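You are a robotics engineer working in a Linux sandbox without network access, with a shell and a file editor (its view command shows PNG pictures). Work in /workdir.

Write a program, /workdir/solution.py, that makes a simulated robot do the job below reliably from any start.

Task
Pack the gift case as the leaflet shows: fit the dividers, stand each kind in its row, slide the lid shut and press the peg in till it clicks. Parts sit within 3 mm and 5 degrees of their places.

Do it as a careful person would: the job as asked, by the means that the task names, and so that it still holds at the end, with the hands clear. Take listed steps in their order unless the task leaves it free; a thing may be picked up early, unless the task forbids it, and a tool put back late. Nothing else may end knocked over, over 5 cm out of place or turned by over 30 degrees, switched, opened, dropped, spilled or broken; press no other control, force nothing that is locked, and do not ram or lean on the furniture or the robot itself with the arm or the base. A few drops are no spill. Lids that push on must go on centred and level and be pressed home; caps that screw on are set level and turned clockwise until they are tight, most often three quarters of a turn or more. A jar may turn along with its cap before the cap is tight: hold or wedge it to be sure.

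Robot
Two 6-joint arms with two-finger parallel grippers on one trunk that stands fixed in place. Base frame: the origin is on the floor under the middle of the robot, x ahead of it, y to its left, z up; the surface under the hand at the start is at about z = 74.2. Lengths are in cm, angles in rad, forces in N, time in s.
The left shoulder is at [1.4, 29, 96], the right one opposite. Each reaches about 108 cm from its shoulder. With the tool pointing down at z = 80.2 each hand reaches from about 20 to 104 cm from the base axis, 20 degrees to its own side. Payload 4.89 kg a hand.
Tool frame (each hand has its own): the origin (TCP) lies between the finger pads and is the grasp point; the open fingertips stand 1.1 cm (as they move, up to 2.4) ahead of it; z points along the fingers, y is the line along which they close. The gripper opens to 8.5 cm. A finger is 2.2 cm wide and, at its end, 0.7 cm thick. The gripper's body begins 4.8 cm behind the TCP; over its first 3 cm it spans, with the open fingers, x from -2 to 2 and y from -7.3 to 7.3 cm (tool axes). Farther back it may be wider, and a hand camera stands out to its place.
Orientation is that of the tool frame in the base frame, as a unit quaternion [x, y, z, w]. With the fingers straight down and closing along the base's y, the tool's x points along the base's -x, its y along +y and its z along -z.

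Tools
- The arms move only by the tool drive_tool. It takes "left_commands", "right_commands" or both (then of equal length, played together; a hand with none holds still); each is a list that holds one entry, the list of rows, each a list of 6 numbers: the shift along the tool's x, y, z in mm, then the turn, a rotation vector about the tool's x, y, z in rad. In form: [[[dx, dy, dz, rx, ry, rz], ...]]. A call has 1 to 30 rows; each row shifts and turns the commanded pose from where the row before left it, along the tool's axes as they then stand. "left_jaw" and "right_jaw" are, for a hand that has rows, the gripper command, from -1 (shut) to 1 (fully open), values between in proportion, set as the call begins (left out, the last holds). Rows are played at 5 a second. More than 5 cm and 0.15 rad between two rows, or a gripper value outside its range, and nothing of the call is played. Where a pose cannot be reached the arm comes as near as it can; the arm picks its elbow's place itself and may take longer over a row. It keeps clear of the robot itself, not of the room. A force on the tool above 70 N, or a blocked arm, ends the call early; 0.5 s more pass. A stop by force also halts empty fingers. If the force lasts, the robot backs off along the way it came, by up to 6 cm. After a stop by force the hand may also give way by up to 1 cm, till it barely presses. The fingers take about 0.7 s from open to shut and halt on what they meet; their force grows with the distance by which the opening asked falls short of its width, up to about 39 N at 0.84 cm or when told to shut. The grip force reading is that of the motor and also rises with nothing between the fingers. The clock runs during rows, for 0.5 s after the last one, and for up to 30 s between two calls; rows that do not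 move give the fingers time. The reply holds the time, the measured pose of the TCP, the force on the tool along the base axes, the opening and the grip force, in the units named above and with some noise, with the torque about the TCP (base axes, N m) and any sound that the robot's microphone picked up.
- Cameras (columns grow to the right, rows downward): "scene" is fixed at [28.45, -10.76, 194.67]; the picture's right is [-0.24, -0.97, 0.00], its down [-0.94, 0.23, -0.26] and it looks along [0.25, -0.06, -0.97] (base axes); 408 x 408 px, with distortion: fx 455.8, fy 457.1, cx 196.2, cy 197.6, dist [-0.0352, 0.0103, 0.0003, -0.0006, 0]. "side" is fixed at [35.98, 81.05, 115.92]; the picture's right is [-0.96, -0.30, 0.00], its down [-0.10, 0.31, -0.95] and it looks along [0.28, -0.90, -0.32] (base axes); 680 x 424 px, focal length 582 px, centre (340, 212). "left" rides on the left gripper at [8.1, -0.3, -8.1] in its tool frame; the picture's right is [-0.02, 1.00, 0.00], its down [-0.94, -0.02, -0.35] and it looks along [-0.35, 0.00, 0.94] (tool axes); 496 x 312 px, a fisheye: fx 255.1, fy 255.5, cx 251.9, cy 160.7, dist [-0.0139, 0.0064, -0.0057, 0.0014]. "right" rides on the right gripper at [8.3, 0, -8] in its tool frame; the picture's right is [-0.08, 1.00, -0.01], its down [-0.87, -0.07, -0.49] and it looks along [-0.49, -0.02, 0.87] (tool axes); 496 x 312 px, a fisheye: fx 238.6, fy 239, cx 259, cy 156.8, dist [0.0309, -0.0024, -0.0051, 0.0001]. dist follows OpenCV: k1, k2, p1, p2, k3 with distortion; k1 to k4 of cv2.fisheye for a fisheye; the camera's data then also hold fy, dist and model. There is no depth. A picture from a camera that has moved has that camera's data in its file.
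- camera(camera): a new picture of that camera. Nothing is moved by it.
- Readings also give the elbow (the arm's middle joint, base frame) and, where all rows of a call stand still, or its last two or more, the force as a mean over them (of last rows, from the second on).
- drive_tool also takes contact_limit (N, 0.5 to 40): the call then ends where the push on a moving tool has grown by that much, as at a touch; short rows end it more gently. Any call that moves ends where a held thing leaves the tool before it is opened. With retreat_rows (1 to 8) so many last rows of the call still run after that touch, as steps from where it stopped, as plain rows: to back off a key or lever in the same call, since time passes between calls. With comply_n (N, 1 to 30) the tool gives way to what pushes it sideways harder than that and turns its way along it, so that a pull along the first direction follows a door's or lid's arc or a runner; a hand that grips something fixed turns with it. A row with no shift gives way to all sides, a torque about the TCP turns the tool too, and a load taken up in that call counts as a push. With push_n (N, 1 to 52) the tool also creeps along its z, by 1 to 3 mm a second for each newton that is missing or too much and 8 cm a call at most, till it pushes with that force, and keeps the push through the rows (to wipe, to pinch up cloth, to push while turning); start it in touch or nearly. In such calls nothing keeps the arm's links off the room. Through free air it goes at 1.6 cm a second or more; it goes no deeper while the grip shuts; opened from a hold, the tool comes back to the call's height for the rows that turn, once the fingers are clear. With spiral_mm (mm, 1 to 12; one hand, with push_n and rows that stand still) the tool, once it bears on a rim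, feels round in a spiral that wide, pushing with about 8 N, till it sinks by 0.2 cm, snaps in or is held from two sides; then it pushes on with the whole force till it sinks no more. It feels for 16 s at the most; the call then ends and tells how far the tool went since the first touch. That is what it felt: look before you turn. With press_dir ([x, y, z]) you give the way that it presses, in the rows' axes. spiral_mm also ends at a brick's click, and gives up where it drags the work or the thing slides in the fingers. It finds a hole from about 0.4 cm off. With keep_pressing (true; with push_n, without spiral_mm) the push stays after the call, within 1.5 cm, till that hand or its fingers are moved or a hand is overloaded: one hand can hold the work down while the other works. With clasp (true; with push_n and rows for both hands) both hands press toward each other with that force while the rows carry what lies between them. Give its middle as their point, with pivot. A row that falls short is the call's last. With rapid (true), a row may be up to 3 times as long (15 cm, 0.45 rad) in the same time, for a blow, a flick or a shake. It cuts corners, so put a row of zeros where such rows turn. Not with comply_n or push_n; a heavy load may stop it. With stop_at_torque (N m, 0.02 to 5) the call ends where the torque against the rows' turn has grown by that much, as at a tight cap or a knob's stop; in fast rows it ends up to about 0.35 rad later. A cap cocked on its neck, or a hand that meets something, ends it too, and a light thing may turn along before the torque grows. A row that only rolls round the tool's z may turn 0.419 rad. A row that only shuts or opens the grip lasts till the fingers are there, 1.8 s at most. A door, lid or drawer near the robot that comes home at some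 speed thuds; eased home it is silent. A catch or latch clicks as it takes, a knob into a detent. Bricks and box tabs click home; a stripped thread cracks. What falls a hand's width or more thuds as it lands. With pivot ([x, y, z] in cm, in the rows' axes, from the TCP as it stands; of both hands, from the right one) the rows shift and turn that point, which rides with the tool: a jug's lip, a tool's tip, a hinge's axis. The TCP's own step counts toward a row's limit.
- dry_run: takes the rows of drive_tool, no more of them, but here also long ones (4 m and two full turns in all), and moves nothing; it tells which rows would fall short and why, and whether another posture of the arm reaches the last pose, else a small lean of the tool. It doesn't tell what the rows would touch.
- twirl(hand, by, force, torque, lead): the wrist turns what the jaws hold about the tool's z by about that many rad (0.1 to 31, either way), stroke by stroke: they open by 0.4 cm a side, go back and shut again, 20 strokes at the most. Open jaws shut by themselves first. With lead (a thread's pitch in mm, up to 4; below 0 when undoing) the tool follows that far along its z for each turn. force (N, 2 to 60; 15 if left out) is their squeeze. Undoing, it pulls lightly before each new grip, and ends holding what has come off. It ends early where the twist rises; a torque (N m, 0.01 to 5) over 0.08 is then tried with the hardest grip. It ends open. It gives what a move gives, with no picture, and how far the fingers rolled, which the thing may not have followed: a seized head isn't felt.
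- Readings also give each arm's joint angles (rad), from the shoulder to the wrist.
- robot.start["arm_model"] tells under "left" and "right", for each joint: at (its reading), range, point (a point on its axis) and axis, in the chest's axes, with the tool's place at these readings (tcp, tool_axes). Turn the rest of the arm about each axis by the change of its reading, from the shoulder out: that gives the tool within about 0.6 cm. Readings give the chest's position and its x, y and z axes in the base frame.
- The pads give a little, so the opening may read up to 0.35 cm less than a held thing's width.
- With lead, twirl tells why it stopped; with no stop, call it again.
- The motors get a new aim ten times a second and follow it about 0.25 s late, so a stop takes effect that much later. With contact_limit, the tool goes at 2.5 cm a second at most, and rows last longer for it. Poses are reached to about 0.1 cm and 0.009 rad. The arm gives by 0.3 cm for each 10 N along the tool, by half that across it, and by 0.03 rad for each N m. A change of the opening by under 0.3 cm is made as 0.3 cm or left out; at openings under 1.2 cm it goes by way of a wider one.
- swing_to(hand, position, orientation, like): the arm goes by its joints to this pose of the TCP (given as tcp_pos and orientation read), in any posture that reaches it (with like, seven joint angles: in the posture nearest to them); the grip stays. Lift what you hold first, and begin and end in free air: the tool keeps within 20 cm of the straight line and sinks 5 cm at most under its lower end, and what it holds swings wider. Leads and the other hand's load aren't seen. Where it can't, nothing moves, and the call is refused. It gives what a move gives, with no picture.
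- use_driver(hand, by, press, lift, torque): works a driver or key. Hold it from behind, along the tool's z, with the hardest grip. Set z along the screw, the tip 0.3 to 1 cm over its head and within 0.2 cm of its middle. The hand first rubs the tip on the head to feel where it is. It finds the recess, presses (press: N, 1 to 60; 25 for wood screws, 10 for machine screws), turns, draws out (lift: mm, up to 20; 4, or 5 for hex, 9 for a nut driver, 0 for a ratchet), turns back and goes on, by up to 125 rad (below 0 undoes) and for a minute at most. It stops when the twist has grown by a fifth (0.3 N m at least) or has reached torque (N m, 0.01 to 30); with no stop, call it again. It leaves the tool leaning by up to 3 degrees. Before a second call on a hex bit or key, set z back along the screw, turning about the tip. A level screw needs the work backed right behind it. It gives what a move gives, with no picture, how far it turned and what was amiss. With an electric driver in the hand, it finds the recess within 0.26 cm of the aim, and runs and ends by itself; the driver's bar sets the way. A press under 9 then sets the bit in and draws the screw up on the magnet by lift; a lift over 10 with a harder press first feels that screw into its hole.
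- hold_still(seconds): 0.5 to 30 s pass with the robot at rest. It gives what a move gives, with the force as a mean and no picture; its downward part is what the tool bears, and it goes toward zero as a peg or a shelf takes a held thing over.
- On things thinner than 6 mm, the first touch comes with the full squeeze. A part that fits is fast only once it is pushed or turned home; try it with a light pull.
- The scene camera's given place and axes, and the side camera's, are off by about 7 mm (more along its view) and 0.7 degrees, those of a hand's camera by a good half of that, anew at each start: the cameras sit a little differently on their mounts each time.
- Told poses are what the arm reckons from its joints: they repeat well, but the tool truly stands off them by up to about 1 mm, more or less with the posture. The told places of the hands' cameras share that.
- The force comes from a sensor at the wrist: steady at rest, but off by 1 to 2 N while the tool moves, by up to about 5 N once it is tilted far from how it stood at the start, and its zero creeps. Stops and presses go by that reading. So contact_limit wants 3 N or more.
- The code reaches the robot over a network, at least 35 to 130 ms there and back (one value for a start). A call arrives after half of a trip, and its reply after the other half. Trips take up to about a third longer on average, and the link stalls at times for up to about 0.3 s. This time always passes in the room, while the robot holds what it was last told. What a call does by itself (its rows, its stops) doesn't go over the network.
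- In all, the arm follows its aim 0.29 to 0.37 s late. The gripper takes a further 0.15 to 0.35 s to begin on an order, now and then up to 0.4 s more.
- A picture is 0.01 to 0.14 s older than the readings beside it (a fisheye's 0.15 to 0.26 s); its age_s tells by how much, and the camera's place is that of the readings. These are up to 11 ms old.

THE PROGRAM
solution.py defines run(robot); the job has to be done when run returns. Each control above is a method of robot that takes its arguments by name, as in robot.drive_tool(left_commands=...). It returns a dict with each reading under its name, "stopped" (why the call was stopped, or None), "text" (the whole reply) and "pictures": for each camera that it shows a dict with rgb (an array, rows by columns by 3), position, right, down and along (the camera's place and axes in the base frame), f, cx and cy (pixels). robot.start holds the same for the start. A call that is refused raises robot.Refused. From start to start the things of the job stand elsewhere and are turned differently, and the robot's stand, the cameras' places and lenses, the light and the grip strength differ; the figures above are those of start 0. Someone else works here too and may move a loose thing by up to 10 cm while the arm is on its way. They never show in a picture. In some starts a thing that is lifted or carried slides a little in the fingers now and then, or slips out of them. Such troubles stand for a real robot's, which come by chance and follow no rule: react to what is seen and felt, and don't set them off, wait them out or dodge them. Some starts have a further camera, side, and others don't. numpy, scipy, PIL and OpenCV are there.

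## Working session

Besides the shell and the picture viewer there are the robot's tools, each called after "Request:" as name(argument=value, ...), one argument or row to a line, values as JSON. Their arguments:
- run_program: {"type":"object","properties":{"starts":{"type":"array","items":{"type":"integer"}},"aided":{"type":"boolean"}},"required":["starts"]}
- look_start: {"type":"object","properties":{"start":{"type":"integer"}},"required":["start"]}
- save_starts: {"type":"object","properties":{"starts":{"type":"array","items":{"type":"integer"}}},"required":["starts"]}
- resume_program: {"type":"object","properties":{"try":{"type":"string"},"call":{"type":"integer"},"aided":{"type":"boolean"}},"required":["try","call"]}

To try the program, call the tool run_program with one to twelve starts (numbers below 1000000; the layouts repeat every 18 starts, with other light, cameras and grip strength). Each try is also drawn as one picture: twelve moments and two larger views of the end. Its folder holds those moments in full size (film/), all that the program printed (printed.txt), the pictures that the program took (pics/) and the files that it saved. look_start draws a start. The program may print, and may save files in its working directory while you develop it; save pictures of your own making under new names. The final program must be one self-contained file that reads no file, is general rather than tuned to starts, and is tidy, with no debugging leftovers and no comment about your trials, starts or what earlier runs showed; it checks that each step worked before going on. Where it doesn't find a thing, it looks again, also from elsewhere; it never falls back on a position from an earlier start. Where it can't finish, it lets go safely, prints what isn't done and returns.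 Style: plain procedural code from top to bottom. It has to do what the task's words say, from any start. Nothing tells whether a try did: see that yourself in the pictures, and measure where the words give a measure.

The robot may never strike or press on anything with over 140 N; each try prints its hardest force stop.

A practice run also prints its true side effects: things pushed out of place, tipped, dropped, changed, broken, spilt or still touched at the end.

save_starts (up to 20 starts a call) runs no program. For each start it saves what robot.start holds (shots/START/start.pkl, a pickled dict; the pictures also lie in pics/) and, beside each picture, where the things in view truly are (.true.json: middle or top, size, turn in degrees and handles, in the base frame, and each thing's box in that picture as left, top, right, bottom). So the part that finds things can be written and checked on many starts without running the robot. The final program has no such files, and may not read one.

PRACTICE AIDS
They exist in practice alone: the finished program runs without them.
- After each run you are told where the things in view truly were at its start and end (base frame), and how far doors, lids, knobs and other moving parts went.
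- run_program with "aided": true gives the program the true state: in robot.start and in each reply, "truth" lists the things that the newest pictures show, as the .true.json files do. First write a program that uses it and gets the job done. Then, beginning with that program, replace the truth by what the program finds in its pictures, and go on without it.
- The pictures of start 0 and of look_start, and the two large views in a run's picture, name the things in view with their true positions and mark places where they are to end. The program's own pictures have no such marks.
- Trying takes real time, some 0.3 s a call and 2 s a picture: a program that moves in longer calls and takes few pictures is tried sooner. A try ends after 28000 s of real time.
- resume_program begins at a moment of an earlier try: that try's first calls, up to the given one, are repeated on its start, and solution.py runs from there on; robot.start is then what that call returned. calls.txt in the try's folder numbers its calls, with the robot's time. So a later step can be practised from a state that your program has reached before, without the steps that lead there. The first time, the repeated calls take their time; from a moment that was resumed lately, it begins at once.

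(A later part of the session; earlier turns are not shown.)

```bash
cd /workdir; cat dev/src/60_steps.py
```

```text
# ---------------------------------------------------------------- taking and putting

def lose(thing):
    """Forgets where a thing is; it will be hunted for."""
    if thing.kind in ORDER:
        now.things.remove(thing)
        now.lost = thing


def plan_for(thing, goal, hands=HANDS):
    plan = best_plan(thing, goal, hands=hands)
    if plan is None:
        raise Trouble("no hand can take the %s to its place" % thing.kind)
    return plan


def look_closely(hand, thing):
    """Measures a thing and the small things next to it from where the hand stands."""
    view, expected = take(hand), new_thing(thing.kind, thing.pose)
    for other in others(thing):
        middle = middle_of(other)
        if other.kind in (*ROWS, "block") and length(middle - middle_of(thing)) < 14 and visible(view, middle[None], others(other)):
            locate(view, other, 0.3 if other.packed else 1.2)
    if not locate(view, thing) or thing.kind != expected.kind:
        now.ruled_out.append(expected)
        if thing.astray:
            thing.kind = expected.kind
            lose(thing)
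        raise Trouble("the %s is not where it was" % expected.kind)


def short_of(grasp, distance):
    """The tool pose from which a grasp is approached: above it, as far as the thing between the jaws allows."""
    across = grasp[:3, 1]
    return shift(*distance * unit([0, 0, 1] - across[2] * across)) @ grasp


def close_on(thing, plan):
    """Goes down over a thing from just above it and shuts the fingers on it."""
    hand, grasp = plan.hand, thing.pose @ plan.hold
    if (move(hand, short_of(grasp, length((now.aim[hand] - grasp)[:3, 3])), contact_limit=6)
            or move(hand, grasp, step=0.35, contact_limit=5)):
        if length((tool(hand) - grasp)[:3, 3]) > 0.3:
            lose(thing)
            raise Trouble("the fingers ran into something at the %s" % thing.kind)
    if thing.kind in DIVIDER_END and plan.width > 1 and abs(apply(plan.hold, [0, 0, tip_ahead(plan.width)])[1]) < 0.15:
        # To get hold of the thin edges, the fingertips feel for what the divider lies on.
        if move(hand, grasp @ shift(z=0.9), step=0.06, contact_limit=4):
            move(hand, now.aim[hand] @ shift(z=tip_ahead(opening(hand)) - tip_ahead(plan.width) - 0.03))
    if abs(set_opening(hand, 0) - plan.width) > (0.18 if thing.kind in DIVIDER_END else 0.4):
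        set_opening(hand, plan.wide)
        lose(thing)
        raise Trouble("the fingers missed the %s" % thing.kind)


def note_held(hand, thing, hold, spin, origin):
    off = inverse(tool(hand)) @ thing.pose @ hold
    pose = shift(off[0, 3], 0, off[2, 3]) @ turn(y=rotation_of(off)[1]) @ inverse(hold)
    now.held = SimpleNamespace(hand=hand, thing=thing, pose=pose, spin=spin, width=opening(hand), origin=origin)
    thing.packed = False


def fetch(thing, goal):
    """Picks a thing up in such a way that the hand can take it to the goal."""
    plan = plan_for(thing, goal)
    hand, grasp = plan.hand, thing.pose @ plan.hold
    park(OTHER[hand])
    travel(hand, within_reach(hand, at_height(grasp, max(now.table + 16, grasp[2, 3] + 6))), FULL_OPENING)
    look_closely(hand, thing)
    plan = plan_for(thing, goal, [hand])
    expected = thing.pose
    travel(hand, short_of(thing.pose @ plan.hold, APPROACH), plan.wide)
    look_closely(hand, thing)
    if length(rotation_of(inverse(expected) @ thing.pose)) > 0.3:
        raise Trouble("the %s has turned" % thing.kind)
    close_on(thing, plan)
    note_held(hand, thing, plan.hold, plan.spin, thing.pose)
    if move(hand, *way_out(thing, thing.pose)[1:] @ plan.hold, step=1.2):
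        settle()
    check_grip()


def still_held():
    held = now.held
    if held and opening(held.hand) < held.width - min(0.8, 0.5 * held.width):
        held.thing.pose, now.held = tool(held.hand) @ held.pose, None
        lose(held.thing)
    return now.held is not None


def check_grip():
    if not still_held():
        raise Trouble("the %s has slipped out of the fingers" % now.lost.kind)


def check_lid():
    """Finds out how the lid sits in the fingers, with the camera of the hand that holds it."""
    view = take(now.held.hand)
    check_grip()
    lid, frame = now.held.thing, tool(now.held.hand)
    if match(view, lid, 1.2, frame, IN_FINGERS) + fit([view], lid, frame, IN_FINGERS) > 0.9:
        now.held.pose = inverse(frame) @ lid.pose


def meeting_place():
    return shift(56, 0, now.table + 35)


def inspect_load():
    """Finds out how the held thing sits in the fingers: it is held up for the other hand to look at."""
    held, views = now.held, []
    thing, helper = held.thing, OTHER[held.hand]
    park(helper)
    travel(held.hand, meeting_place() @ FINGERS_DOWN)
    thing.pose, thing.shape, side = tool(held.hand) @ held.pose, FALLEN[thing.kind], SIDE[helper]
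    for yaw in (-0.35, 0, 0.35):
        stand = shift(*middle_of(thing)) @ turn(z=yaw) @ shift(0, 14 * side, 14)
        move(helper, stand @ turn(x=-0.5 * side) @ turn(z=-side * np.pi / 2) @ FINGERS_DOWN, width=FULL_OPENING)
        views.append(take(helper))
    check_grip()
    frame, trials = tool(held.hand), []
    axes = IN_FINGERS + (3,) * (thing.kind in DIVIDER_END and held.width > 1)
    for swung in np.linspace(-0.9, 0.9, 11):
        thing.pose = frame @ turn(y=swung) @ held.pose
        match(views[1], thing, 1.5, frame, IN_FINGERS)
        trials.append((fit(views, thing, frame, axes), thing.pose))
    thing.score, thing.pose = max(trials, key=lambda trial: trial[0])
    if thing.score > 0.4:
        held.pose = inverse(frame) @ thing.pose


def holding_at(pose):
    """The tool pose that has the held thing at this pose."""
    return pose @ now.held.spin @ inverse(now.held.pose)


def can_place(goal):
    """Whether the hand can take its load to a goal as it now holds it; if so, settles which way round it goes."""
    held = now.held
    spins = spins_of(held.thing.kind)
    costs = efforts(held.hand, held.thing, goal, (spins @ inverse(held.pose))[None], np.array([held.width]))[0]
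    if np.isfinite(costs).any():
        held.spin = spins[np.argmin(costs)]
    return np.isfinite(costs).any()


def plan_hand_over(goal):
    """The other hand's hold on the held divider, and the pose in which the divider is offered to it."""
    held, taker, plans = now.held, OTHER[now.held.hand], []
    holds, widths, awkward = holds_for(held.thing)
    # If the taker can't finish the job, it should at least leave the middle free for the next hand-over.
    costs = awkward + np.minimum(efforts(taker, held.thing, goal, holds, widths).min(1), 30 - abs(holds[:, 0, 0, 3]).clip(0, 8))
    fist = new_thing("fist", inverse(held.pose) / ([now.scale] * 3 + [1]), gripper_shape(round(held.width + 1.5, 1)))
    room = room_at(points_of(holds, gripper_shape(2.5).points / now.scale), [fist]).min(-1)
    offers = meeting_place() @ nudged(np.eye(4), np.eye(4), (3, 4, 5), now.chance.uniform(-np.pi, np.pi, (6000, 3))) @ held.pose

    def strain(hand, tools):
        arm, behind = posture(hand, tools), posture(hand, tools @ shift(z=-12))
        cost = 4 * ramp(SIDE[hand] * arm.wrist[:, 1], 17, 9) + (1 + tools[:, 2, 2]) ** 2 + 2 * ramp(abs(arm.roll), 2.2, 3.0)
        return np.where((np.minimum(arm.spare, behind.spare) > 2) & (SIDE[hand] * arm.wrist[:, 1] > 9) & (tools[:, 2, 2] < -0.2), cost, np.inf)

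    offering = strain(held.hand, offers @ inverse(held.pose))
    for grip, spin in np.argwhere((room > 1.2) & (widths < 1)[:, None]):
        both = offering + strain(taker, offers @ holds[grip, spin])
        plans.append((costs[grip] + 3 / room[grip, spin] + both.min(), holds[grip, spin], offers[np.argmin(both)]))
    cost, hold, offer = min(plans, key=lambda plan: plan[0], default=(np.inf, None, None))
    if np.isinf(cost):
        raise Trouble("the %s can't be handed over" % held.thing.kind)
    return hold, offer


def hand_over(goal):
    """Passes the held divider to the other hand."""
    held = now.held
    thing, giver, taker = held.thing, held.hand, OTHER[held.hand]
    thing.astray = True
    hold, offer = plan_hand_over(goal)
    park(taker)
    travel(giver, offer @ inverse(held.pose))
    check_grip()
    thing.pose = tool(giver) @ held.pose
    grasp = thing.pose @ hold
    stopped = move(taker, grasp @ shift(z=-12), width=2.5) or move(taker, grasp, step=0.4, contact_limit=5)
    if not stopped and abs(set_opening(taker, 0) - 0.3) < 0.18:
        note_held(taker, thing, hold, np.eye(4), held.origin)
    leaving = OTHER[now.held.hand]
    set_opening(leaving, opening(leaving) + 1.5)
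    move(leaving, now.aim[leaving] @ shift(z=-12), step=1.0)


def lower(hand, goal):
    """Goes down to the goal and a little past it, till the hand feels a touch. Returns how far above the goal it ends."""
    if not move(hand, shift(z=1.0) @ goal, step=0.35, contact_limit=7):
        move(hand, shift(z=-0.4) @ goal, step=0.12, contact_limit=4)
    return tool(hand)[2, 3] - goal[2, 3]


def let_go(pose):
    held, now.held = now.held, None
    thing = held.thing
    thing.pose, thing.packed, thing.astray = pose, in_case(pose), thing.kind in ROWS and tilt_of(pose) > 0.1
    thing.shape = (FALLEN if thing.astray else SEATED if thing.packed else SHAPES)[thing.kind]
    set_opening(held.hand, held.width + 0.5)
    move(held.hand, within_reach(held.hand, shift(z=6) @ now.aim[held.hand]), step=0.8)


def set_down(place):
    """Puts the held thing on the table or in the rack."""
    hand = now.held.hand
    park(OTHER[hand])
    travel(hand, shift(z=APPROACH) @ holding_at(place))
    check_grip()
    if lower(hand, holding_at(place)) > 2.5:
        raise Trouble("the place for the %s is taken" % now.held.thing.kind)
    let_go(place)


def put_aside():
    """Puts the held thing back where it lay, or else on a free place."""
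    thing, origin = now.held.thing, now.held.origin
    places = [origin] * (not thing.astray) + [*free_places(thing, lying=thing.kind in DIVIDER_END), *free_places(thing, lying=thing.kind in ROWS)]
    set_down(next((place for place in places if can_place(place)), origin))


def relay(thing, goal=None, keep_clear=()):
    """Moves a thing to a free place; given a goal, if possible to one from which a hand can take it there."""
    takers, givers = hands_at(thing, thing.pose), HANDS if goal is None else hands_at(thing, goal)
    stages = [(place, goal) for place in free_places(thing, keep_clear)]
    stages += [(place, None) for place in now.chance.permutation(free_places(thing, keep_clear, thing.astray)[:300])]
    for place, onward in stages if takers and givers else []:
        if best_plan(thing, onward, place, givers) and best_plan(thing, place, hands=takers):
            fetch(thing, place)
            return set_down(place)
    lose(thing)
    raise Trouble("the %s can't be brought within reach" % thing.kind)


def slide_clear(thing):
    """Slides a lying thing that the fingers can't get round into the open, with the shut fingertips on its top."""
    round_, around = thing.kind in TURNED, others(thing)
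    top = shift(*points_of(thing.pose, [0, 0, 2.7])[0]) @ spot(z=max(TURNED[thing.kind])[0] if round_ else 0.15)
    presses = np.array([press for spin in spins_of("peg")[::3] for press, _, _ in pinches(top @ spin, 0, 0, (0, 0.25, 0.5))])
    offsets = grid(np.arange(-18, 19, 1.5), np.arange(-18, 19, 1.5), [0])
    # Across its axis a round thing would only roll away from under the fingers.
    offsets = offsets[abs(unit(offsets) @ thing.pose[:3, 2]) >= 0.93 * round_]
    points = points_of(shift(z=0.3) @ thing.pose, thing.shape.points)
    for offset in offsets[np.argsort(length(offsets))]:
        room = room_at(points + np.linspace(0, 1, 12)[:, None, None] * offset, around).min(1)
        if room.min() < min(room[0], 0) - 0.1 or not hands_at(thing, shift(*offset - unit(offset)) @ thing.pose):
            continue
        for hand in HANDS:
            cost = presses[:, 2, 2] + sum(np.where(reaches(hand, poses), hand_crowding(hand, shift(z=0.2) @ poses, 0, around), np.inf)
                                          + 0.02 * abs(posture(hand, poses).roll) for poses in (presses, shift(*offset) @ presses))
            if np.isfinite(cost).any():
                press = presses[np.argmin(cost)]
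                park(OTHER[hand])
                travel(hand, shift(z=2) @ press, 0)
                move(hand, shift(z=-0.6) @ press, step=0.1, contact_limit=4)
                move(hand, shift(z=-0.15) @ now.aim[hand], shift(*offset[:2], -0.15) @ now.aim[hand], step=0.3, contact_limit=15)
                return move(hand, shift(z=APPROACH) @ now.aim[hand], step=0.8)


def drag(thing, pose):
    """Slides the case or the rack over the table, after taking loose goods out of its way."""
    track = [new_thing(thing.kind, stage) for stage in way_out(thing, pose)]
    for other in others(thing):
        if other.kind in TURNED and not other.packed and floor_room(other, other.pose, track[:-1]) < 0.8:
            relay(other, keep_clear=track)
    plan = plan_for(thing, pose)
    hand, way = plan.hand, way_out(thing, pose)[::-1] @ plan.hold
    park(OTHER[hand])
    travel(hand, shift(z=APPROACH + 2) @ way[0], plan.wide)
    close_on(thing, plan)
    move(hand, *way, step=0.4, contact_limit=30)
    note_moved(thing, at_height(upright(tool(hand) @ inverse(plan.hold)), now.table))
    set_opening(hand, plan.wide)
    move(hand, shift(z=APPROACH + 2) @ now.aim[hand], step=0.8)


def bring_to(seat):
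    """Carries the held thing to where its way to a seat begins, and makes sure that the case is still there."""
    hand, thing = now.held.hand, now.held.thing
    for measured in (False, True):
        park(OTHER[hand])
        travel(hand, holding_at(way_out(thing, now.case.pose @ seat)[-1]))
        check_grip()
        if measured:
            break
        stand_in = new_thing("case", now.case.pose)
        # The lid hides the case from the hand that carries it.
        score = fit([take("scene" if thing.kind == "lid" else hand)], stand_in, axes=STANDING)
        if score > 0.4 and length((stand_in.pose - now.case.pose)[:2, 3]) < 0.3:
            break
        look_into_case()


def press_on(hand, top, most):
    """Presses on a point with shut fingers, till a click or up to a force. Returns how far above the point they end."""
    poses = np.array([within_reach(hand, shift(*top) @ turn(z=yaw) @ FINGERS_DOWN @ shift(z=-tip_ahead(0)), top)
                      for yaw in np.arange(8) * np.pi / 4])
    cost = abs(posture(hand, poses).roll) + np.minimum(hand_crowding(hand, shift(z=1) @ poses, 0, now.things), 20)
    pose = poses[np.argmin(cost)]
    travel(hand, shift(z=2.5) @ pose, 0)
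    move(hand, pose, step=0.1, contact_limit=4)
    for _ in range(25):
        last = now.clicks or tool(hand)[2, 3] < pose[2, 3] - 0.6
        move(hand, shift(z=-0.2) @ now.aim[hand], step=0.1, rest=3)
        if last or force(hand)[2] > most:
            break
    height = tool(hand)[2, 3] - pose[2, 3]
    move(hand, shift(z=5) @ now.aim[hand], step=0.8)
    return height


def put_in(seat):
    """Stands the held divider or container on its seat in the case."""
    hand, kind = now.held.hand, now.held.thing.kind
    bring_to(seat)
    pose = now.case.pose @ seat
    height = lower(hand, holding_at(pose))
    check_grip()
    if height > 2.0:
        raise Trouble("the %s does not go down" % kind)
    let_go(pose)
    if kind in DIVIDER_END and height > 0.25:
        press_on(hand, points_of(pose, [0, 0, DIVIDER_TOP])[0], 12)


def slide_lid(seat):
    """Feeds the lid's nose into the grooves and slides it to the end stop; where it catches, it tries a little aside."""
    hand = now.held.hand
    bring_to(seat)
    pose = now.case.pose @ seat
    outward = pose[:3, 0]
    for aside, lift in [(0, 0), (-0.18, 0), (0.18, 0), (0, 0.25), (0, -0.25), (-0.36, 0), (0.36, 0), (0, 0.5), (0, -0.5)]:
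        check_lid()
        mouth = holding_at(pose @ spot(LID_TRAVEL, aside, lift + 0.12))
        if move(hand, mouth, step=0.5, rest=3, contact_limit=5):
            break
        idle = force(hand)
        # The push has to stay light, or the whole case would slide along.
        for x, z, step in [(21.5, lift + 0.12, 0.15), (18, lift / 2, 0.15), (9, 0, 0.4), (1, 0, 0.4)]:
            stopped = move(hand, holding_at(pose @ spot(x, aside, z)), step=step, contact_limit=5.5)
            if stopped or (force(hand) - idle) @ outward > 5:
                break
        else:
            move(hand, holding_at(pose @ spot(-0.6, aside)), step=0.12, contact_limit=6)
            check_grip()
            return let_go(pose)
        check_grip()
        move(hand, shift(*outward * ((mouth - now.aim[hand])[:3, 3] @ outward)) @ now.aim[hand], step=0.8)
    raise Trouble("the lid does not slide")


def insert_peg(seat):
    """Sets the peg in; if its tip lands beside the hole, it is lifted and tried a little aside."""
    hand = now.held.hand
    bring_to(seat)
    pose = now.case.pose @ seat
    for aside in [(0, 0, 0), *-circle(0.17, 0, 6), *-circle(0.34, 0, 12)]:
        goal = holding_at(pose @ shift(*aside))
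        move(hand, at_height(now.aim[hand], goal[2, 3] + 2.2), shift(z=2.2) @ goal, step=0.3, rest=2)
        move(hand, shift(z=-0.2) @ goal, step=0.06, contact_limit=8)
        check_grip()
        if tool(hand)[2, 3] < goal[2, 3] + 0.3:
            return let_go(pose)
    raise Trouble("the peg does not find the hole")
```

```bash
cd /workdir; cat dev/src/70_job.py; cat dev/debug.py; cat dev/off.py; cat dev/build.sh
```

```text
# ---------------------------------------------------------------- the job

def get_bearings():
    for attempts_left in (2, 1, 0):
        try:
            find_case()
            survey()
            calibrate()
            return survey()
        except Trouble:
            if not attempts_left:
                raise


def arrange_case():
    """Where a seat is out of reach or the lid's way is blocked, the case is moved as little as will do."""
    if now.good_stand is not None and abs(now.good_stand - now.case.pose).max() < 0.4:
        return
    if not workable(now.case.pose):
        look_into_case()
        stand = next((pose for strict in (True, False) for pose in drag_places(now.case)
                      if workable(shift(1.5) @ pose, strict) and best_plan(now.case, pose)), None)
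        if stand is not None:
            drag(now.case, stand)
            look_into_case()
            survey()
            return
    now.good_stand = now.case.pose


def bring_rack(rack, kind, goal):
    """Drags the rack to where one hand can take its dividers to a goal. Returns whether there is such a place."""
    place = next((pose for pose in drag_places(rack) if best_plan(rack, pose) and all(
        best_plan(divider, goal, shift(1.5) @ pose @ inverse(rack.pose) @ divider.pose) for divider in loose(kind))), None)
    if place is not None:
        now.rack_home = rack.pose if now.rack_home is None else now.rack_home
        drag(rack, place)
    return place is not None


def take_up(kind, goal):
    """Picks up the loose thing of a kind that is easiest to take to a goal; if none can be taken there, one is brought nearer."""
    for _ in range(5):
        if kind in DIVIDER_END and not any(thing.astray for thing in loose(kind)):
            find_dividers()
        if not loose(kind):
            hunt(kind, middle_of(next(iter(all_of("rack") * (kind in DIVIDER_END)), now.case)))
        choice = [thing for thing in loose(kind) if thing.astray] or loose(kind)
        costs = {thing: plan.cost for thing in choice if (plan := best_plan(thing, goal))}
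        if costs:
            return fetch(min(costs, key=costs.get), goal)
        thing = max(choice, key=lambda thing: len(hands_at(thing, thing.pose)))
        if tilt_of(thing.pose) > 0.5 and not hands_at(thing, thing.pose):
            slide_clear(thing)
            lose(thing)
            recover()
        elif kind not in DIVIDER_END:
            relay(thing, goal)
        elif thing.astray or not bring_rack(*all_of("rack"), kind, goal):
            thing.astray = True
            fetch(thing, None)
            return get_good_hold(goal)
    raise Trouble("no hand can take a %s to its place" % kind)


def get_good_hold(goal):
    """Makes sure that the load is held so that it can go to a goal: if not, a divider is handed over, all else put down."""
    for _ in range(6):
        inspect_load()
        if can_place(goal):
            return
        if now.held.thing.kind not in DIVIDER_END:
            return put_aside()
        hand_over(goal)
    raise Trouble("the hands get no good hold of the %s" % now.held.thing.kind)


def open_seats():
    """The kinds and seats that are still to be packed, in the leaflet's order."""
    return [(kind, seat) for kind in ORDER for seat in seats(kind)
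            if not any(thing.packed and not thing.astray and miss_of(thing, seat) < 2 for thing in all_of(kind))]


def check_packing(newest):
    """Measures the thing that has just been packed and the goods around it; what sits off its seat is marked astray."""
    view = look_into_case()
    newest.leeway *= 1.25
    for thing in all_of(*ROWS) if newest.kind in ROWS else [newest]:
        if thing.packed and locate(view, thing, 0.25 if thing.kind in DIVIDER_END else 1.2):
            thing.astray = sits_off(thing, 0.08 * (thing is not newest))
        elif thing is newest:
            lose(thing)
            raise Trouble("the %s is not in its place" % thing.kind)


def lock(peg):
    """Presses the peg home."""
    top = points_of(now.case.pose, [HOLE_X, 0, PEG_HOME + TURNED["peg"][-1][-1]])[0]
    hand = nearest_hand(top)
    park(OTHER[hand])
    height = press_on(hand, top, 55)
    if height < -0.6 or not now.clicks and height > 0.2:
        lose(peg)
        raise Trouble("the peg has not clicked")


def rise():
    """Takes the hands straight up, so that even a load that has swung in the fingers clears everything."""
    for hand in HANDS:
        move(hand, within_reach(hand, at_height(now.aim[hand], max(now.aim[hand][2, 3], now.table + 27))), step=1.5)


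def recover():
    """Takes stock anew after a mishap."""
    rise()
    still_held()
    view = look_into_case()
    for lid in all_of("lid"):
        if lid.packed and locate(view, lid):
            lid.astray = sits_off(lid)
    if now.lost and now.lost.kind in DIVIDER_END:
        find_dividers()
        if len(all_of(*DIVIDER_END)) == 4:
            now.lost = None
    if now.lost:
        hunt(now.lost.kind, middle_of(now.lost))
    else:
        survey()


def pack(kind, seat, regrip):
    """Gets one thing onto its seat and checks that it is there."""
    if now.held and regrip and kind not in DIVIDER_END:
        inspect_load()
        put_aside()
    elif now.held and now.held.thing.kind != kind:
        put_aside()
    elif now.held:
        get_good_hold(now.case.pose @ seat)
    if not now.held:
        arrange_case()
        take_up(kind, now.case.pose @ seat)
    thing, now.clicks = now.held.thing, 0
    {"lid": slide_lid, "peg": insert_peg}.get(kind, put_in)(seat)
    check_packing(thing)


def pack_all():
    """Fills one seat after the other and locks the case; after a mishap it takes stock and tries again."""
    mishaps, shaken = Counter(), False
    while True:
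        stage = len(open_seats())
        try:
            if shaken:
                recover()
            shaken = False
            if not open_seats():
                return lock(*all_of("peg"))
            pack(*open_seats()[0], regrip=mishaps[stage] % 2 == 0)
        except Trouble:
            mishaps[stage], shaken = mishaps[stage] + 1, True
            if mishaps[stage] > 12:
                raise


def tidy_up():
    """Lets go of what is still held, puts the rack back if it was moved, and takes the hands clear."""
    for _ in range(3):
        try:
            rise()
            if still_held():
                put_aside()
            for rack in all_of("rack"):
                if now.rack_home is not None and length((rack.pose - now.rack_home)[:2, 3]) > 3.5:
                    drag(rack, now.rack_home)
            return park(*HANDS)
        except (Trouble, now.robot.Refused) as trouble:
            print("While tidying up: %s." % trouble)


def run(robot):
    begin(robot)
    try:
        get_bearings()
        pack_all()
    except (Trouble, DeadEnd, robot.Refused) as trouble:
        print("Stopped: %s. Not done: %s." % (trouble, ", ".join([kind for kind, _ in open_seats()] + ["locking"])))
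    tidy_up()

# ======== development hooks (not part of the final program)
import pickle as _pk, time as _time, traceback as _tb
np.set_printoptions(precision=2, suppress=True, linewidth=170)
_L = open('log.txt', 'w'); _PICS = []; _TR = {}
def log(*a): print('%6.1f' % now.reply.get('time', 0), *[('%.2f' % x if isinstance(x, (float, np.floating)) else x) for x in a], file=_L, flush=True)
def _state():
    return dict(scale=now.scale, table=now.table, camera_fix=dict(now.camera_fix), table_edges=getattr(now, 'table_edges', None), table_colour=now.table_colour, balance=dict(now.balance), wall=now.wall,
                things=[(t.kind, t.pose, t.packed, t.shape if t.kind not in SHAPES else None) for t in now.things], flags=[(t.astray, t.shape is FALLEN.get(t.kind)) for t in now.things], held=now.held and now.held.thing in now.things and (now.held.hand, now.held.thing.kind, now.held.pose, now.things.index(now.held.thing)), bias=dict(now.bias))
class _R:
    def __init__(s, r): s.r = r; s.start = r.start; s.Refused = r.Refused
    def __getattr__(s, n):
        def f(**k):
            r = getattr(s.r, n)(**k)
            if n == 'camera':
                P = dict(r['pictures'][k['camera']]); P.pop('rgb')
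                P.update(cam=k['camera'], last={a: b for a, b in now.reply.items() if a not in ('pictures', 'text', 'truth')}, truth=r.get('truth'), state=_state())
                _PICS.append(P); _TR['t'] = r.get('truth') or []
            else:
                if r.get('stopped'): log('   touch' if 'as much as was asked' in r['stopped'] else '   STOP ' + r['stopped'][:90], *[np.array(r[h + q]) for h in HANDS if h + '_commands' in k for q in ('_wrist_force', '_tcp_pos')])
                for key in r:
                    if 'sound' in key or 'heard' in key: log('   SOUND', key, r[key])
            return r
        return f
def _err(t, pose=None):
    pose = t.pose if pose is None else pose
    c = points_of(pose, t.shape.middle + [.312 * (t.kind == 'case'), 0, 0])[0]
    T = [u for u in _TR.get('t', []) if t.kind in u['name'].replace('sliding', '')]
    if not T: return 'at %s' % c
    u = min(T, key=lambda u: length(c - u['centre']))
    yaw = '' if t.kind in TURNED else ' yaw %.1f' % np.degrees(wrap(2 * (heading(pose) - np.radians(u['yaw']))) / 2)
    return 'err %s%s tilt %.1f/%s' % (c - u['centre'], yaw, np.degrees(tilt_of(pose)), u['tilt'])
def _hook(name, after=None, before=None):
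    if name not in globals(): return
    f = globals()[name]
    def g(*a, **k):
        if before: before(*a, **k)
        r = f(*a, **k)
        if after: after(r, *a, **k)
        return r
    globals()[name] = g
def _ti(s, *a): Exception.__init__(s, *a); log('!! TROUBLE', *a, '(pic %d)' % (len(_PICS) - 1))
Trouble.__init__ = _ti
_hook('calibrate', lambda r: log('calibrated', '%.4f' % now.scale, now.table, now.case.score, now.bias['left'], now.bias['right'], _err(now.case), *[now.camera_fix[h] * [1, 1, 1, 57, 57, 57] for h in HANDS]))
_hook('survey', lambda r, *a, **k: log('survey pic', len(_PICS) - 1, ' '.join('%s(%.0f,%.0f|%.1f)' % (t.kind[:4], *t.pose[:2, 3], t.score or t.shape.size) for t in now.things if not t.packed), 'missing', missing()))
_hook('look_into_rack', lambda r, k: log('  dividers pic', len(_PICS) - 1, *['%s %.2f %s' % (t.kind[0], t.score, _err(t)[:30]) for t in riders(k)]))
_hook('examine', lambda r, v, k, p: log('  EXAMINE', k, p, 'pics', len(_PICS) - len(v), len(_PICS) - 1, 'score', r.score, 'at', apply(inverse(now.case.pose), middle_of(r)), _err(r)))
_hook('inspect_load', lambda r: log('  INSPECT pic', len(_PICS) - 1, now.held.thing.score, 'slid', (inverse(_TR['p']) @ now.held.pose)[:3, 3], rotation_of(inverse(_TR['p']) @ now.held.pose) * 57, _err(now.held.thing)), lambda: _TR.update(p=now.held.pose))
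_hook('plan_hand_over', lambda r, g: log('  HAND OVER from', now.held.hand, r[0][:3, 3], r[0][:3, 2]))
_hook('close_on', lambda r, t, p: log(' gripped', t.kind, p.hand, 'cost', p.cost, 'w', p.width, opening(p.hand), 'slack', p.wide - p.width, 'hold', p.hold[:3, 3], p.hold[:3, 2]))
_hook('locate', lambda r, v, t, *a, **k: t in now.things and (not t.packed or t.astray or not r or t.kind not in ROWS) and log('  locate', t.kind, v.camera, 'pic', len(_PICS) - 1, r, t.score, _err(t)))
_hook('locate_case', lambda r, v, *a, **k: log('  case', v.camera, 'pic', len(_PICS) - 1, now.case.score, _err(now.case)))
_hook('fetch', None, lambda t, *a, **k: log('FETCH', t.kind, t.pose[:2, 3]))
_hook('check_lid', lambda r: log('  load pic', len(_PICS) - 1, _err(now.held.thing)))
_hook('lower', lambda r, h, *a, **k: log('  lower', r, force(h)))
_run = run
def run(robot):
    t0 = _time.process_time()
    try: _run(_R(robot))
    except Exception: log(_tb.format_exc()); print(_tb.format_exc()[-100:])
    log('END cpu', _time.process_time() - t0, 'MB', __import__('resource').getrusage(0).ru_maxrss // 1024)
    _pk.dump(dict(pics=_PICS, state=_state(), start={k: v for k, v in robot.start.items() if k != 'pictures'}), open('pics.pkl', 'wb'))

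_hook('check_packing', lambda r, t: log('PLACED', t.kind, min(miss_of(t, s) for s in seats(t.kind)), *['ASTRAY ' + u.kind for u in now.things if u.astray]))
_hook('press_on', lambda r, h, *a: log('  pressed', r, now.clicks))
_hook('drag', None, lambda t, p: log('DRAG', t.kind, (p - t.pose)[:2, 3], np.degrees(wrap(heading(p) - heading(t.pose)))))
_hook('set_down', None, lambda p: log('SET DOWN', p[:2, 3]))
_hook('hunt', None, lambda k, p: log('HUNT', k, p))
_hook('bring_to', lambda r, s: log('  brought pic', len(_PICS) - 1, _err(now.held.thing)))
_hook('let_go', None, lambda p: now.held.thing.kind == 'peg' and log('  peg let go', (tool(now.held.hand) - holding_at(p))[:3, 3] @ now.case.pose[:3, :3]))
# offline harness: exec the sources, serve stored pictures
import os; os.environ["OMP_NUM_THREADS"]=os.environ["OPENBLAS_NUM_THREADS"]="1"
import sys,glob,time; sys.path.insert(0,'/workdir/dev')
for f in sorted(glob.glob('/workdir/dev/src/*.py')): exec(compile(open(f).read(),f,'exec'))
from data import load; from mont import mont
np.set_printoptions(precision=2,suppress=True,linewidth=170)
class Fake:
    def hold_still(s,seconds): return s.P['last']
    def camera(s,camera): return {'pictures':{camera:s.P}}
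def setup(d):
    r=Fake(); r.start=d['start']; begin(r)
def V(P):
    now.robot.P=P; now.reply=P['last']; return take(P['cam'])
def draw(view,things,k=2,col=(255,0,255)):
    im=cv2.resize(view.rgb[...,::-1].astype(np.uint8),None,fx=k,fy=k,interpolation=cv2.INTER_CUBIC)
    for t in things:
        e=edges_in(view,t)[:,:3] if len(t.shape.edges) else t.shape.points
        for u in (project(view,points_of(t.pose,e))+.5)*k-.5:
            if 0<=u[0]<im.shape[1]-1 and 0<=u[1]<im.shape[0]-1: im[int(round(u[1])),int(round(u[0]))]=col
    return im
def crop(view,things,c,n,k):
    u=(project(view,np.array(c,float))+.5)*k
    return cv2.getRectSubPix(draw(view,things,k),(n*k,n*k),(int(u[0])-.5,int(u[1])-.5))
def tru(d,kind): return [t for t in d['truth'] if kind in t['name'].replace('sliding','')]
SC=[1.0485,1.0095,1.0005,1.0427,0.9416,0.9399,0.9926,1.0127,0.926,0.9738,0.9429,0.9843,0.9998,1.0611,0.9939,1.0178,1.07,0.9639]
import pickle
from PIL import Image
class Run:
        s.path=path if path.startswith('/') else '/workdir/runs/'+path
        s.d=pickle.load(open(s.path+'/pics.pkl','rb')); s.files=sorted((f for f in glob.glob(s.path+'/pics/*.png') if int(os.path.basename(f).split('_')[0])>0),key=lambda f:int(os.path.basename(f).split('_')[0])); s.pics=s.d['pics']
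        assert len(s.files)==len(s.pics),(len(s.files),len(s.pics))
    def view(s,k):
        P=dict(s.pics[k]); P['rgb']=np.array(Image.open(s.files[k]).convert('RGB')); setup(s.d); st=P['state']
        for key in ('scale','table','table_edges','table_colour'): setattr(now,key,st[key])
        if 'balance' in st: now.balance=dict(st['balance'])
        else:
            k0=[p['cam'] for p in s.pics].index(P['cam']); V(dict(s.pics[k0],rgb=np.array(Image.open(s.files[k0]).convert('RGB'))))
        now.camera_fix=dict(st['camera_fix']); now.bias=st.get('bias',now.bias); now.wall=st.get('wall',now.wall)
        for kind,pose,packed,form in st['things']:
            now.things.append(new_thing(kind,pose,form)); now.things[-1].packed=packed
        for t,(a,f) in zip(now.things,st.get('flags',[])): t.astray=a; t.shape=FALLEN[t.kind] if f else t.shape
        now.case=(all_of('case') or [None])[0]; v=V(P); s.truth=P['truth']; now.aim={h:tool(h) for h in HANDS}
        if st['held']:
            h,kind,pose=st['held'][:3]; t=now.things[st['held'][3]] if len(st['held'])>3 else loose(kind)[0]
            t.pose=tool(h)@pose; now.held=SimpleNamespace(hand=h,thing=t,pose=pose,taken=pose)
        return v
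    def err(s,t):
        c=points_of(t.pose,t.shape.middle+[.312*(t.kind=='case'),0,0])[0]
        T=[u for u in s.truth or [] if t.kind in u['name'].replace('sliding','')]
        return min((c-u['centre'] for u in T),key=length,default=np.full(3,np.nan))
#!/bin/bash
# build.sh [final | extra files...]
cd /workdir
if [ "$1" = final ]; then cat dev/src/*.py > solution.py; else cat dev/src/*.py "$@" dev/debug.py > solution.py; fi
python3 -m py_compile solution.py && wc -l solution.py
```

```bash
cd /workdir; sed -n '/438.6 PLACED/,/1499.2 PLACED/p' runs/023_start298/log.txt | cut -c1-260; echo ...; sed -n '/1837.1 PLACED/,$p' runs/023_start298/log.txt | cut -c1-260; head -12 runs/023_start298/log.txt | cut -c1-400
```

```text
 438.6 PLACED bottle 0.16
 438.6 HUNT bottle [ 67.48 -40.9   78.79]
 469.6   EXAMINE bottle [ 67.48 -40.9   77.51] pics 46 50 score 0.69 at [-5.69  5.75  7.88] err [-0.92 -0.47  3.19] tilt 133.1/0
 508.9   EXAMINE bottle [ 67.48 -40.9   77.51] pics 51 55 score 0.61 at [-4.94  5.3   7.5 ] err [-1.73 -0.81  2.8 ] tilt 39.2/0
 554.1   EXAMINE bottle [118.93 -37.38  77.51] pics 56 60 score 0.72 at [-53.11  55.06   3.99] err [66.84  8.95 -0.7 ] tilt 125.5/0
 598.9   EXAMINE bottle [ 65.   -45.    77.51] pics 62 66 score 0.70 at [-4.75  6.17  7.71] err [-1.14 -1.48  3.02] tilt 29.3/0
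 638.6   EXAMINE bottle [ 65.   -30.    77.51] pics 67 71 score 0.68 at [-7.41  4.93  7.86] err [-0.57  1.41  3.17] tilt 36.6/0
 679.0   EXAMINE bottle [ 80.   -45.    77.51] pics 72 76 score 0.62 at [4.83 6.99 9.66] err [1.81 0.98 4.97] tilt 111.2/0
 718.4   EXAMINE bottle [ 80.   -30.    77.51] pics 77 81 score 0.73 at [4.13 5.   7.66] err [0.6  2.72 2.97] tilt 25.3/0
 759.5   EXAMINE bottle [ 50.   -45.    77.51] pics 82 86 score 0.78 at [-3.76  3.66  8.66] err [-3.75 -0.81  3.96] tilt 120.3/0
 800.3   EXAMINE bottle [ 65.   -60.    77.51] pics 87 91 score 0.73 at [-4.14  6.43  9.9 ] err [-1.28 -2.13  5.21] tilt 18.5/0
 840.5   EXAMINE bottle [ 50.   -30.    77.51] pics 92 96 score 0.88 at [4.74 2.79 8.51] err [-1.55  3.53  3.82] tilt 59.9/0
 880.9   EXAMINE bottle [ 80.   -60.    77.51] pics 97 101 score 0.69 at [6.96 6.8  9.15] err [ 0.4  -0.63  4.46] tilt 38.5/0
 920.6   EXAMINE bottle [ 50.   -60.    77.51] pics 102 106 score 1.80 at [ 41.   -16.98   4.  ] err [ 0.06 -0.11  0.01] tilt 0.0/0
 961.1   EXAMINE bottle [ 29.66 -64.11  77.51] pics 107 111 score 1.10 at [ 41.02 -17.     4.93] err [ 0.03 -0.11  0.94] tilt 1.5/0
 998.8   EXAMINE bottle [ 65.   -15.    77.51] pics 112 116 score 0.64 at [-7.37  3.5  10.56] err [-1.76  2.21  5.87] tilt 104.5/0
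1038.6   EXAMINE bottle [ 95.   -45.    77.51] pics 117 121 score 0.64 at [-18.56  35.41  13.3 ] err [30.65 -7.47  8.61] tilt 99.1/0
1077.3   EXAMINE bottle [ 80.   -15.    77.51] pics 122 126 score 0.63 at [-9.15  0.54 12.15] err [-3.11  5.4   7.46] tilt 130.3/0
1116.9   EXAMINE bottle [ 95.   -30.    77.51] pics 127 131 score 0.56 at [-7.73  8.02 11.33] err [ 2.11 -0.15  6.63] tilt 145.1/0
1156.4   EXAMINE bottle [ 35.   -45.    77.51] pics 132 136 score 1.49 at [ 41.01 -17.     4.  ] err [ 0.04 -0.11  0.01] tilt 0.0/0
1196.2   EXAMINE bottle [ 29.64 -64.11  77.51] pics 137 141 score 1.13 at [ 41.02 -17.03   4.81] err [ 0.01 -0.1   0.82] tilt 1.1/0
1234.8   EXAMINE bottle [ 95.   -60.    77.51] pics 142 146 score 0.34 at [13.11 45.76 13.08] err [ 28.33 -28.48   8.39] tilt 57.3/0
1274.5   EXAMINE bottle [ 65.   -75.    77.51] pics 147 151 score 0.57 at [ 9.99  5.42 11.78] err [-2.5  -2.26  7.08] tilt 36.1/0
1313.1   EXAMINE bottle [ 80.   -75.    77.51] pics 152 156 score 0.15 at [0.26 6.56 4.76] err [4.14 4.94 0.06] tilt 0.0/0
1351.9   EXAMINE bottle [ 35.   -60.    77.51] pics 157 161 score 1.72 at [ 41.   -16.97   4.  ] err [ 0.07 -0.12  0.01] tilt 0.0/0
1391.4   EXAMINE bottle [ 29.67 -64.12  77.51] pics 162 166 score 1.65 at [ 41.   -16.98   4.  ] err [ 0.06 -0.11  0.01] tilt 0.0/0
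1406.2 survey pic 167 case(67,-41|1.0) rack(83,-18|2.2) bott(30,-64|1.7) lid(63,-75|4.0) leaf(97,-50|2.9) jar(72,-8|3.3) tin(52,-32|3.2) jar(48,-54|3.2) bloc(42,-60|3.1) tin(83,8|3.1) jar(101,-34|2.8) tin(104,-19|2.3) peg(42,-47|2.9) clut(73,-108|14.0) clut(11
1406.2 FETCH bottle [ 29.66 -64.11]
1417.3   locate block right pic 168 True 2.38 at [ 41.77 -60.37  74.57]
1417.3   locate bottle right pic 168 True 2.29 err [ 0.1  -0.15  0.01] tilt 0.0/0
1422.4   locate block right pic 169 True 2.32 at [ 41.76 -60.3   74.57]
1422.4   locate bottle right pic 169 True 2.32 err [ 0.12 -0.05  0.01] tilt 0.0/0
1428.3  gripped bottle right cost 0.55 w 2.59 2.62 slack 2.40 hold [0. 0. 9.] [ 0.  0. -1.]
1436.4   brought pic 170 err [ 0.03 -0.08  0.03] tilt 0.2/0
1444.0    touch [-0.6  0.2  0.2] [ 72.47 -44.52  83.25]
1446.8   lower -0.01 [-0.6  0.2  0.2]
1455.0   case right pic 171 0.91 err [-0.01 -0.06  0.09] yaw 0.0 tilt 0.0/0
1455.0 PLACED bottle 0.09
1455.0 FETCH jar [ 47.93 -53.87]
1461.8   locate block right pic 172 True 3.07 at [ 41.82 -60.3   74.57]
1461.8   locate jar right pic 172 True 2.82 err [0.06 0.01 0.07] tilt 0.0/0
1467.3   locate block right pic 173 True 2.97 at [ 41.8  -60.26  74.57]
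1467.3   locate jar right pic 173 True 2.79 err [0.05 0.03 0.07] tilt 0.0/0
1473.2  gripped jar right cost 0.61 w 4.05 4.03 slack 2.40 hold [0.   0.   8.61] [ 0.  0. -1.]
1480.9   brought pic 174 err [-0.01 -0.05  0.05] tilt 0.2/0
1488.5    touch [-0.5  0.4 -0.2] [ 71.45 -35.34  82.85]
1491.3   lower 0.02 [-0.5  0.4 -0.2]
1499.2   case right pic 175 0.97 err [-0.01 -0.05  0.09] yaw 0.1 tilt 0.0/0
1499.2 PLACED jar 0.06
...
1837.1 PLACED lid 0.09
1837.1 FETCH peg [ 42.43 -46.66]
1843.1   locate block right pic 205 True 3.21 at [ 41.81 -60.29  74.57]
1843.1   locate peg right pic 205 True 3.20 err [-0.02  0.    0.06] tilt 92.0/92
1850.7   locate block right pic 206 True 3.10 at [ 41.8  -60.23  74.57]
1850.7   locate peg right pic 206 True 3.24 err [-0.03  0.03  0.06] tilt 92.0/92
1855.9  gripped peg right cost 3.22 w 1.69 1.68 slack 2.40 hold [-1.78  0.    2.54] [ 1. -0. -0.]
1857.2 SET DOWN [ 63.52 -13.35]
1858.5    STOP stopped in row 10 (right hand): the held thing left the tool; the commanded pose is now th [-0.1  0.5 -0.5] [ 65.84 -12.08  90.06]
1861.6 !! TROUBLE the right hand was held up on its way (pic 206)
1861.6    STOP stopped in row 1 (right hand): the held thing left the tool; the commanded pose is now the [-0.3  0.8 -0.4] [ 65.84 -12.06  91.25]
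1861.6    SOUND heard thud, thud
1867.3   case right pic 207 0.98 err [-0.01 -0.    0.09] yaw 0.0 tilt 0.0/0
1867.3   locate lid right pic 207 True 1.82 err [0.02 0.   0.16] yaw 0.1 tilt 0.0/0
1867.3 HUNT peg [ 65.1  -12.52  89.6 ]
1904.2 END cpu 357.50 MB 417
  10.8 survey pic 1 case(69,-41|2.3) lid(65,-75|4.0) leaf(99,-50|3.0) rack(85,-18|2.2) long(88,-22|10.7) long(86,-20|10.7) long(83,-17|10.7) long(81,-15|10.7) jar(73,-8|3.3) tin(54,-32|3.2) jar(50,-54|3.2) tin(84,7|3.1) bloc(44,-61|3.1) jar(102,-34|2.8) bott(48,-41|2.4) bott(32,-64|2.3) tin(106,-19|2.3) bott(94,-41|2.3) peg(44,-47|2.8) clut(75,-108|14.2) clut(120,-37|13.2) missing []
 122.8 calibrated 0.9415 73.51 0.88 [-0.01 -0.07 -0.04] [ 0.01  0.04 -0.03] err [-0.04 -0.02  0.09] yaw -0.0 tilt 0.0/0 [ 0.21 -0.16  0.31 -0.02 -0.02  0.27] [-0.2  -0.41  0.1  -0.4   0.23  0.34]
 124.2 survey pic 16 case(67,-41|0.9) lid(63,-75|4.0) leaf(97,-50|3.0) rack(83,-18|2.2) long(87,-22|10.7) long(85,-19|10.7) long(82,-17|10.7) long(80,-14|10.7) jar(72,-8|3.3) tin(52,-32|3.3) jar(48,-54|3.2) tin(83,8|3.1) bloc(42,-60|3.1) jar(101,-34|2.8) bott(46,-40|2.4) bott(93,-41|2.4) tin(104,-19|2.3) peg(42,-47|2.9) clut(73,-108|14.1) clut(119,-37|13.2) missing ['bottle']
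 139.1   dividers pic 17 s 3.27 err [-0.05 -0.06  0.06] yaw -0 s 3.08 err [-0.02  0.01  0.06] yaw -0 l 2.77 err [-0.01 -0.    0.06] yaw -0 l 2.67 err [ 0.02 -0.03  0.06] yaw -0
 139.1 FETCH long divider [ 80.39 -14.1 ]
 144.8   locate jar right pic 18 True 3.08 err [-0.   -0.08  0.07] tilt 0.0/0
 144.8   locate long divider right pic 18 True 1.78 err [-0.02  0.02  0.06] yaw -0.1 tilt 0.0/0
 151.3   locate jar right pic 19 True 2.85 err [-0.04 -0.06  0.07] tilt 0.0/0
 151.3   locate long divider right pic 19 True 1.72 err [-0.03  0.02  0.06] yaw -0.2 tilt 0.0/0
 156.5  gripped long divider right cost 1.35 w 0.28 0.28 slack 1.40 hold [-0.94  0.    4.95] [ 0.  0. -1.]
 163.7   brought pic 20 err [-0.04 -0.01  0.02] yaw 0.3 tilt 0.1/0
 171.2    touch [-0.3  0.5  0.9] [ 64.4  -39.78  79.23]
```

```bash
cd /workdir; sed -n '/974.0 PLACED/,$p' runs/023_start299/log.txt | cut -c1-300; cat runs/023_start299/printed.txt; ls runs/023_start299; cat dev/cap.py
```

```text
 974.0 PLACED tin 0.02
 974.0 FETCH lid [ 99.72 -22.49]
 986.5   locate lid right pic 89 True 4.15 err [-0.04 -0.02 -0.05] yaw -0.2 tilt 0.0/0
 993.1   locate lid right pic 90 True 3.98 err [-0.03  0.   -0.05] yaw -0.1 tilt 0.0/0
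 998.7  gripped lid right cost 3.13 w 7.86 7.95 slack 0.66 hold [-0.   -0.08  2.65] [ 0.    0.3  -0.96]
1008.4   brought pic 91 err [-0.03 -0.   -0.02] yaw -0.6 tilt 0.2/0
1009.7   load pic 92 err [ 0.02  0.01 -0.04] yaw -0.6 tilt 0.1/0
1021.1    touch [-0.5 -1.1 -4.7] [ 71.2  -12.32  86.64]
1029.0   load pic 93 err [ 0.01 -0.04 -0.03] yaw 0.1 tilt 0.4/1
1030.7    touch [-0.2 -1.7 -2.8] [ 72.55 -21.24  86.68]
1035.7   load pic 94 err [-0.04 -0.07 -0.01] yaw 0.1 tilt 0.2/0
1037.3    touch [-0.3 -1.5 -2.8] [ 72.81 -21.    86.72]
1042.6   load pic 95 err [-0.01 -0.05  0.06] yaw 0.1 tilt 0.2/0
1044.2    touch [-0.1 -1.6 -3.1] [ 72.78 -21.7   86.9 ]
1048.4   load pic 96 err [ 0.01 -0.01  0.01] yaw -0.4 tilt 0.2/0
1050.0    touch [-0.2 -2.6 -2.5] [ 72.95 -21.86  86.38]
1054.0   load pic 97 err [-0.    0.01 -0.01] yaw -0.0 tilt 0.5/0
1055.6    touch [-0.2 -1.4 -2.7] [ 72.53 -21.44  86.66]
1060.4   load pic 98 err [-0.08 -0.09  0.  ] yaw 0.1 tilt 0.3/0
1062.2    touch [-0.4 -1.5 -3.1] [ 73.01 -21.24  86.7 ]
1067.2   load pic 99 err [-0.08 -0.07  0.04] yaw -0.1 tilt 0.0/0
1069.0    touch [ 0.6 -3.4 -2.9] [ 72.95 -21.74  87.15]
1073.2   load pic 100 err [-0.03 -0.04 -0.04] yaw 0.5 tilt 0.0/0
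1075.0    touch [ 0.3 -2.4 -2.7] [ 72.86 -21.77  86.18]
1077.9 !! TROUBLE the lid does not slide (pic 100)
1089.9   case left pic 101 0.99 err [-0.01 -0.1  -0.03] yaw 0.2 tilt 0.0/0
1095.3 survey pic 102 case(69,1|1.0) rack(77,34|2.1) lid(33,-36|4.0) leaf(103,21|3.1) bloc(68,-31|2.4) peg(67,-19|2.9) clut(118,-42|11.6) missing []
1113.6   INSPECT pic 105 0.85 slid [ 0.   -0.03 -0.06] [-0.02  0.    0.  ] err [-0.06 -0.04 -0.05] yaw 0.2 tilt 17.3/17
1123.5   brought pic 106 err [-0.1  -0.07 -0.02] yaw 0.2 tilt 0.3/0
1124.8   load pic 107 err [-0.06 -0.07  0.02] yaw 0.2 tilt 0.2/0
1146.0    touch [ 0.  -2.9 -2.6] [68.92  0.54 86.58]
1156.5   case right pic 108 0.98 err [ 0.   -0.1  -0.03] yaw 0.3 tilt 0.0/0
1156.5   locate lid right pic 108 True 1.84 err [ 0.01 -0.04  0.07] yaw 0.3 tilt 0.0/0
1156.5 PLACED lid 0.08
1156.5 FETCH peg [ 66.68 -19.46]
1163.9   locate block right pic 109 True 1.86 at [ 67.65 -31.04  75.37]
1163.9   locate peg right pic 109 True 3.26 err [-0.1  -0.06 -0.05] tilt 92.0/92
1171.1   locate block right pic 110 True 1.81 at [ 67.98 -30.67  75.37]
1171.1   locate peg right pic 110 True 3.43 err [-0.11 -0.04 -0.05] tilt 92.0/92
1177.0  gripped peg right cost 5.16 w 3.57 3.55 slack 2.40 hold [-1.63  0.    1.79] [ 1. -0. -0.]
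1178.3 SET DOWN [ 58.39 -18.46]
1191.7    touch [ 0.6 -1.2 -0.8] [ 57.41 -19.98  76.76]
1194.6   lower -0.01 [ 0.6 -1.2 -0.8]
1194.6   peg let go [-0.03  0.02 -0.01]
1198.1 FETCH peg [ 58.39 -18.46]
1205.3   locate peg right pic 111 True 3.36 err [-0.04  0.09 -0.05] tilt 92.0/92
1213.0   locate peg right pic 112 True 3.24 err [ 0.03  0.15 -0.05] tilt 92.0/92
1218.8  gripped peg right cost 3.41 w 1.77 1.75 slack 2.40 hold [-1.53  0.    3.96] [ 0.52 -0.   -0.85]
1230.8   brought pic 113 err [-0.09  0.06 -0.1 ] tilt 0.3/1
1242.5   peg let go [-0.02 -0.01 -0.15]
1249.9   case right pic 114 0.98 err [ 0.03 -0.03 -0.03] yaw 0.3 tilt 0.0/0
1249.9   locate peg right pic 114 True 1.36 err [ 0.03 -0.03  0.04] tilt 0.0/1
1249.9 PLACED peg 0.04
1254.5    touch [ 0.4 -1.2 -0.3] [71.   -9.63 89.03]
1268.7    SOUND heard snap
1274.4   pressed -0.04 1
1280.4 END cpu 188.27 MB 423
calls.txt
film
film.png
log.txt
pics
pics.pkl
printed.txt
solution.py

# ---- practice only: keeps a try short
_examine0, _C = examine, dict(n=0)
def examine(*a):
    _C['n'] += 1
    if _C['n'] > 24 or now.reply['time'] > 3000: raise DeadEnd('cap')
    return _examine0(*a)
```

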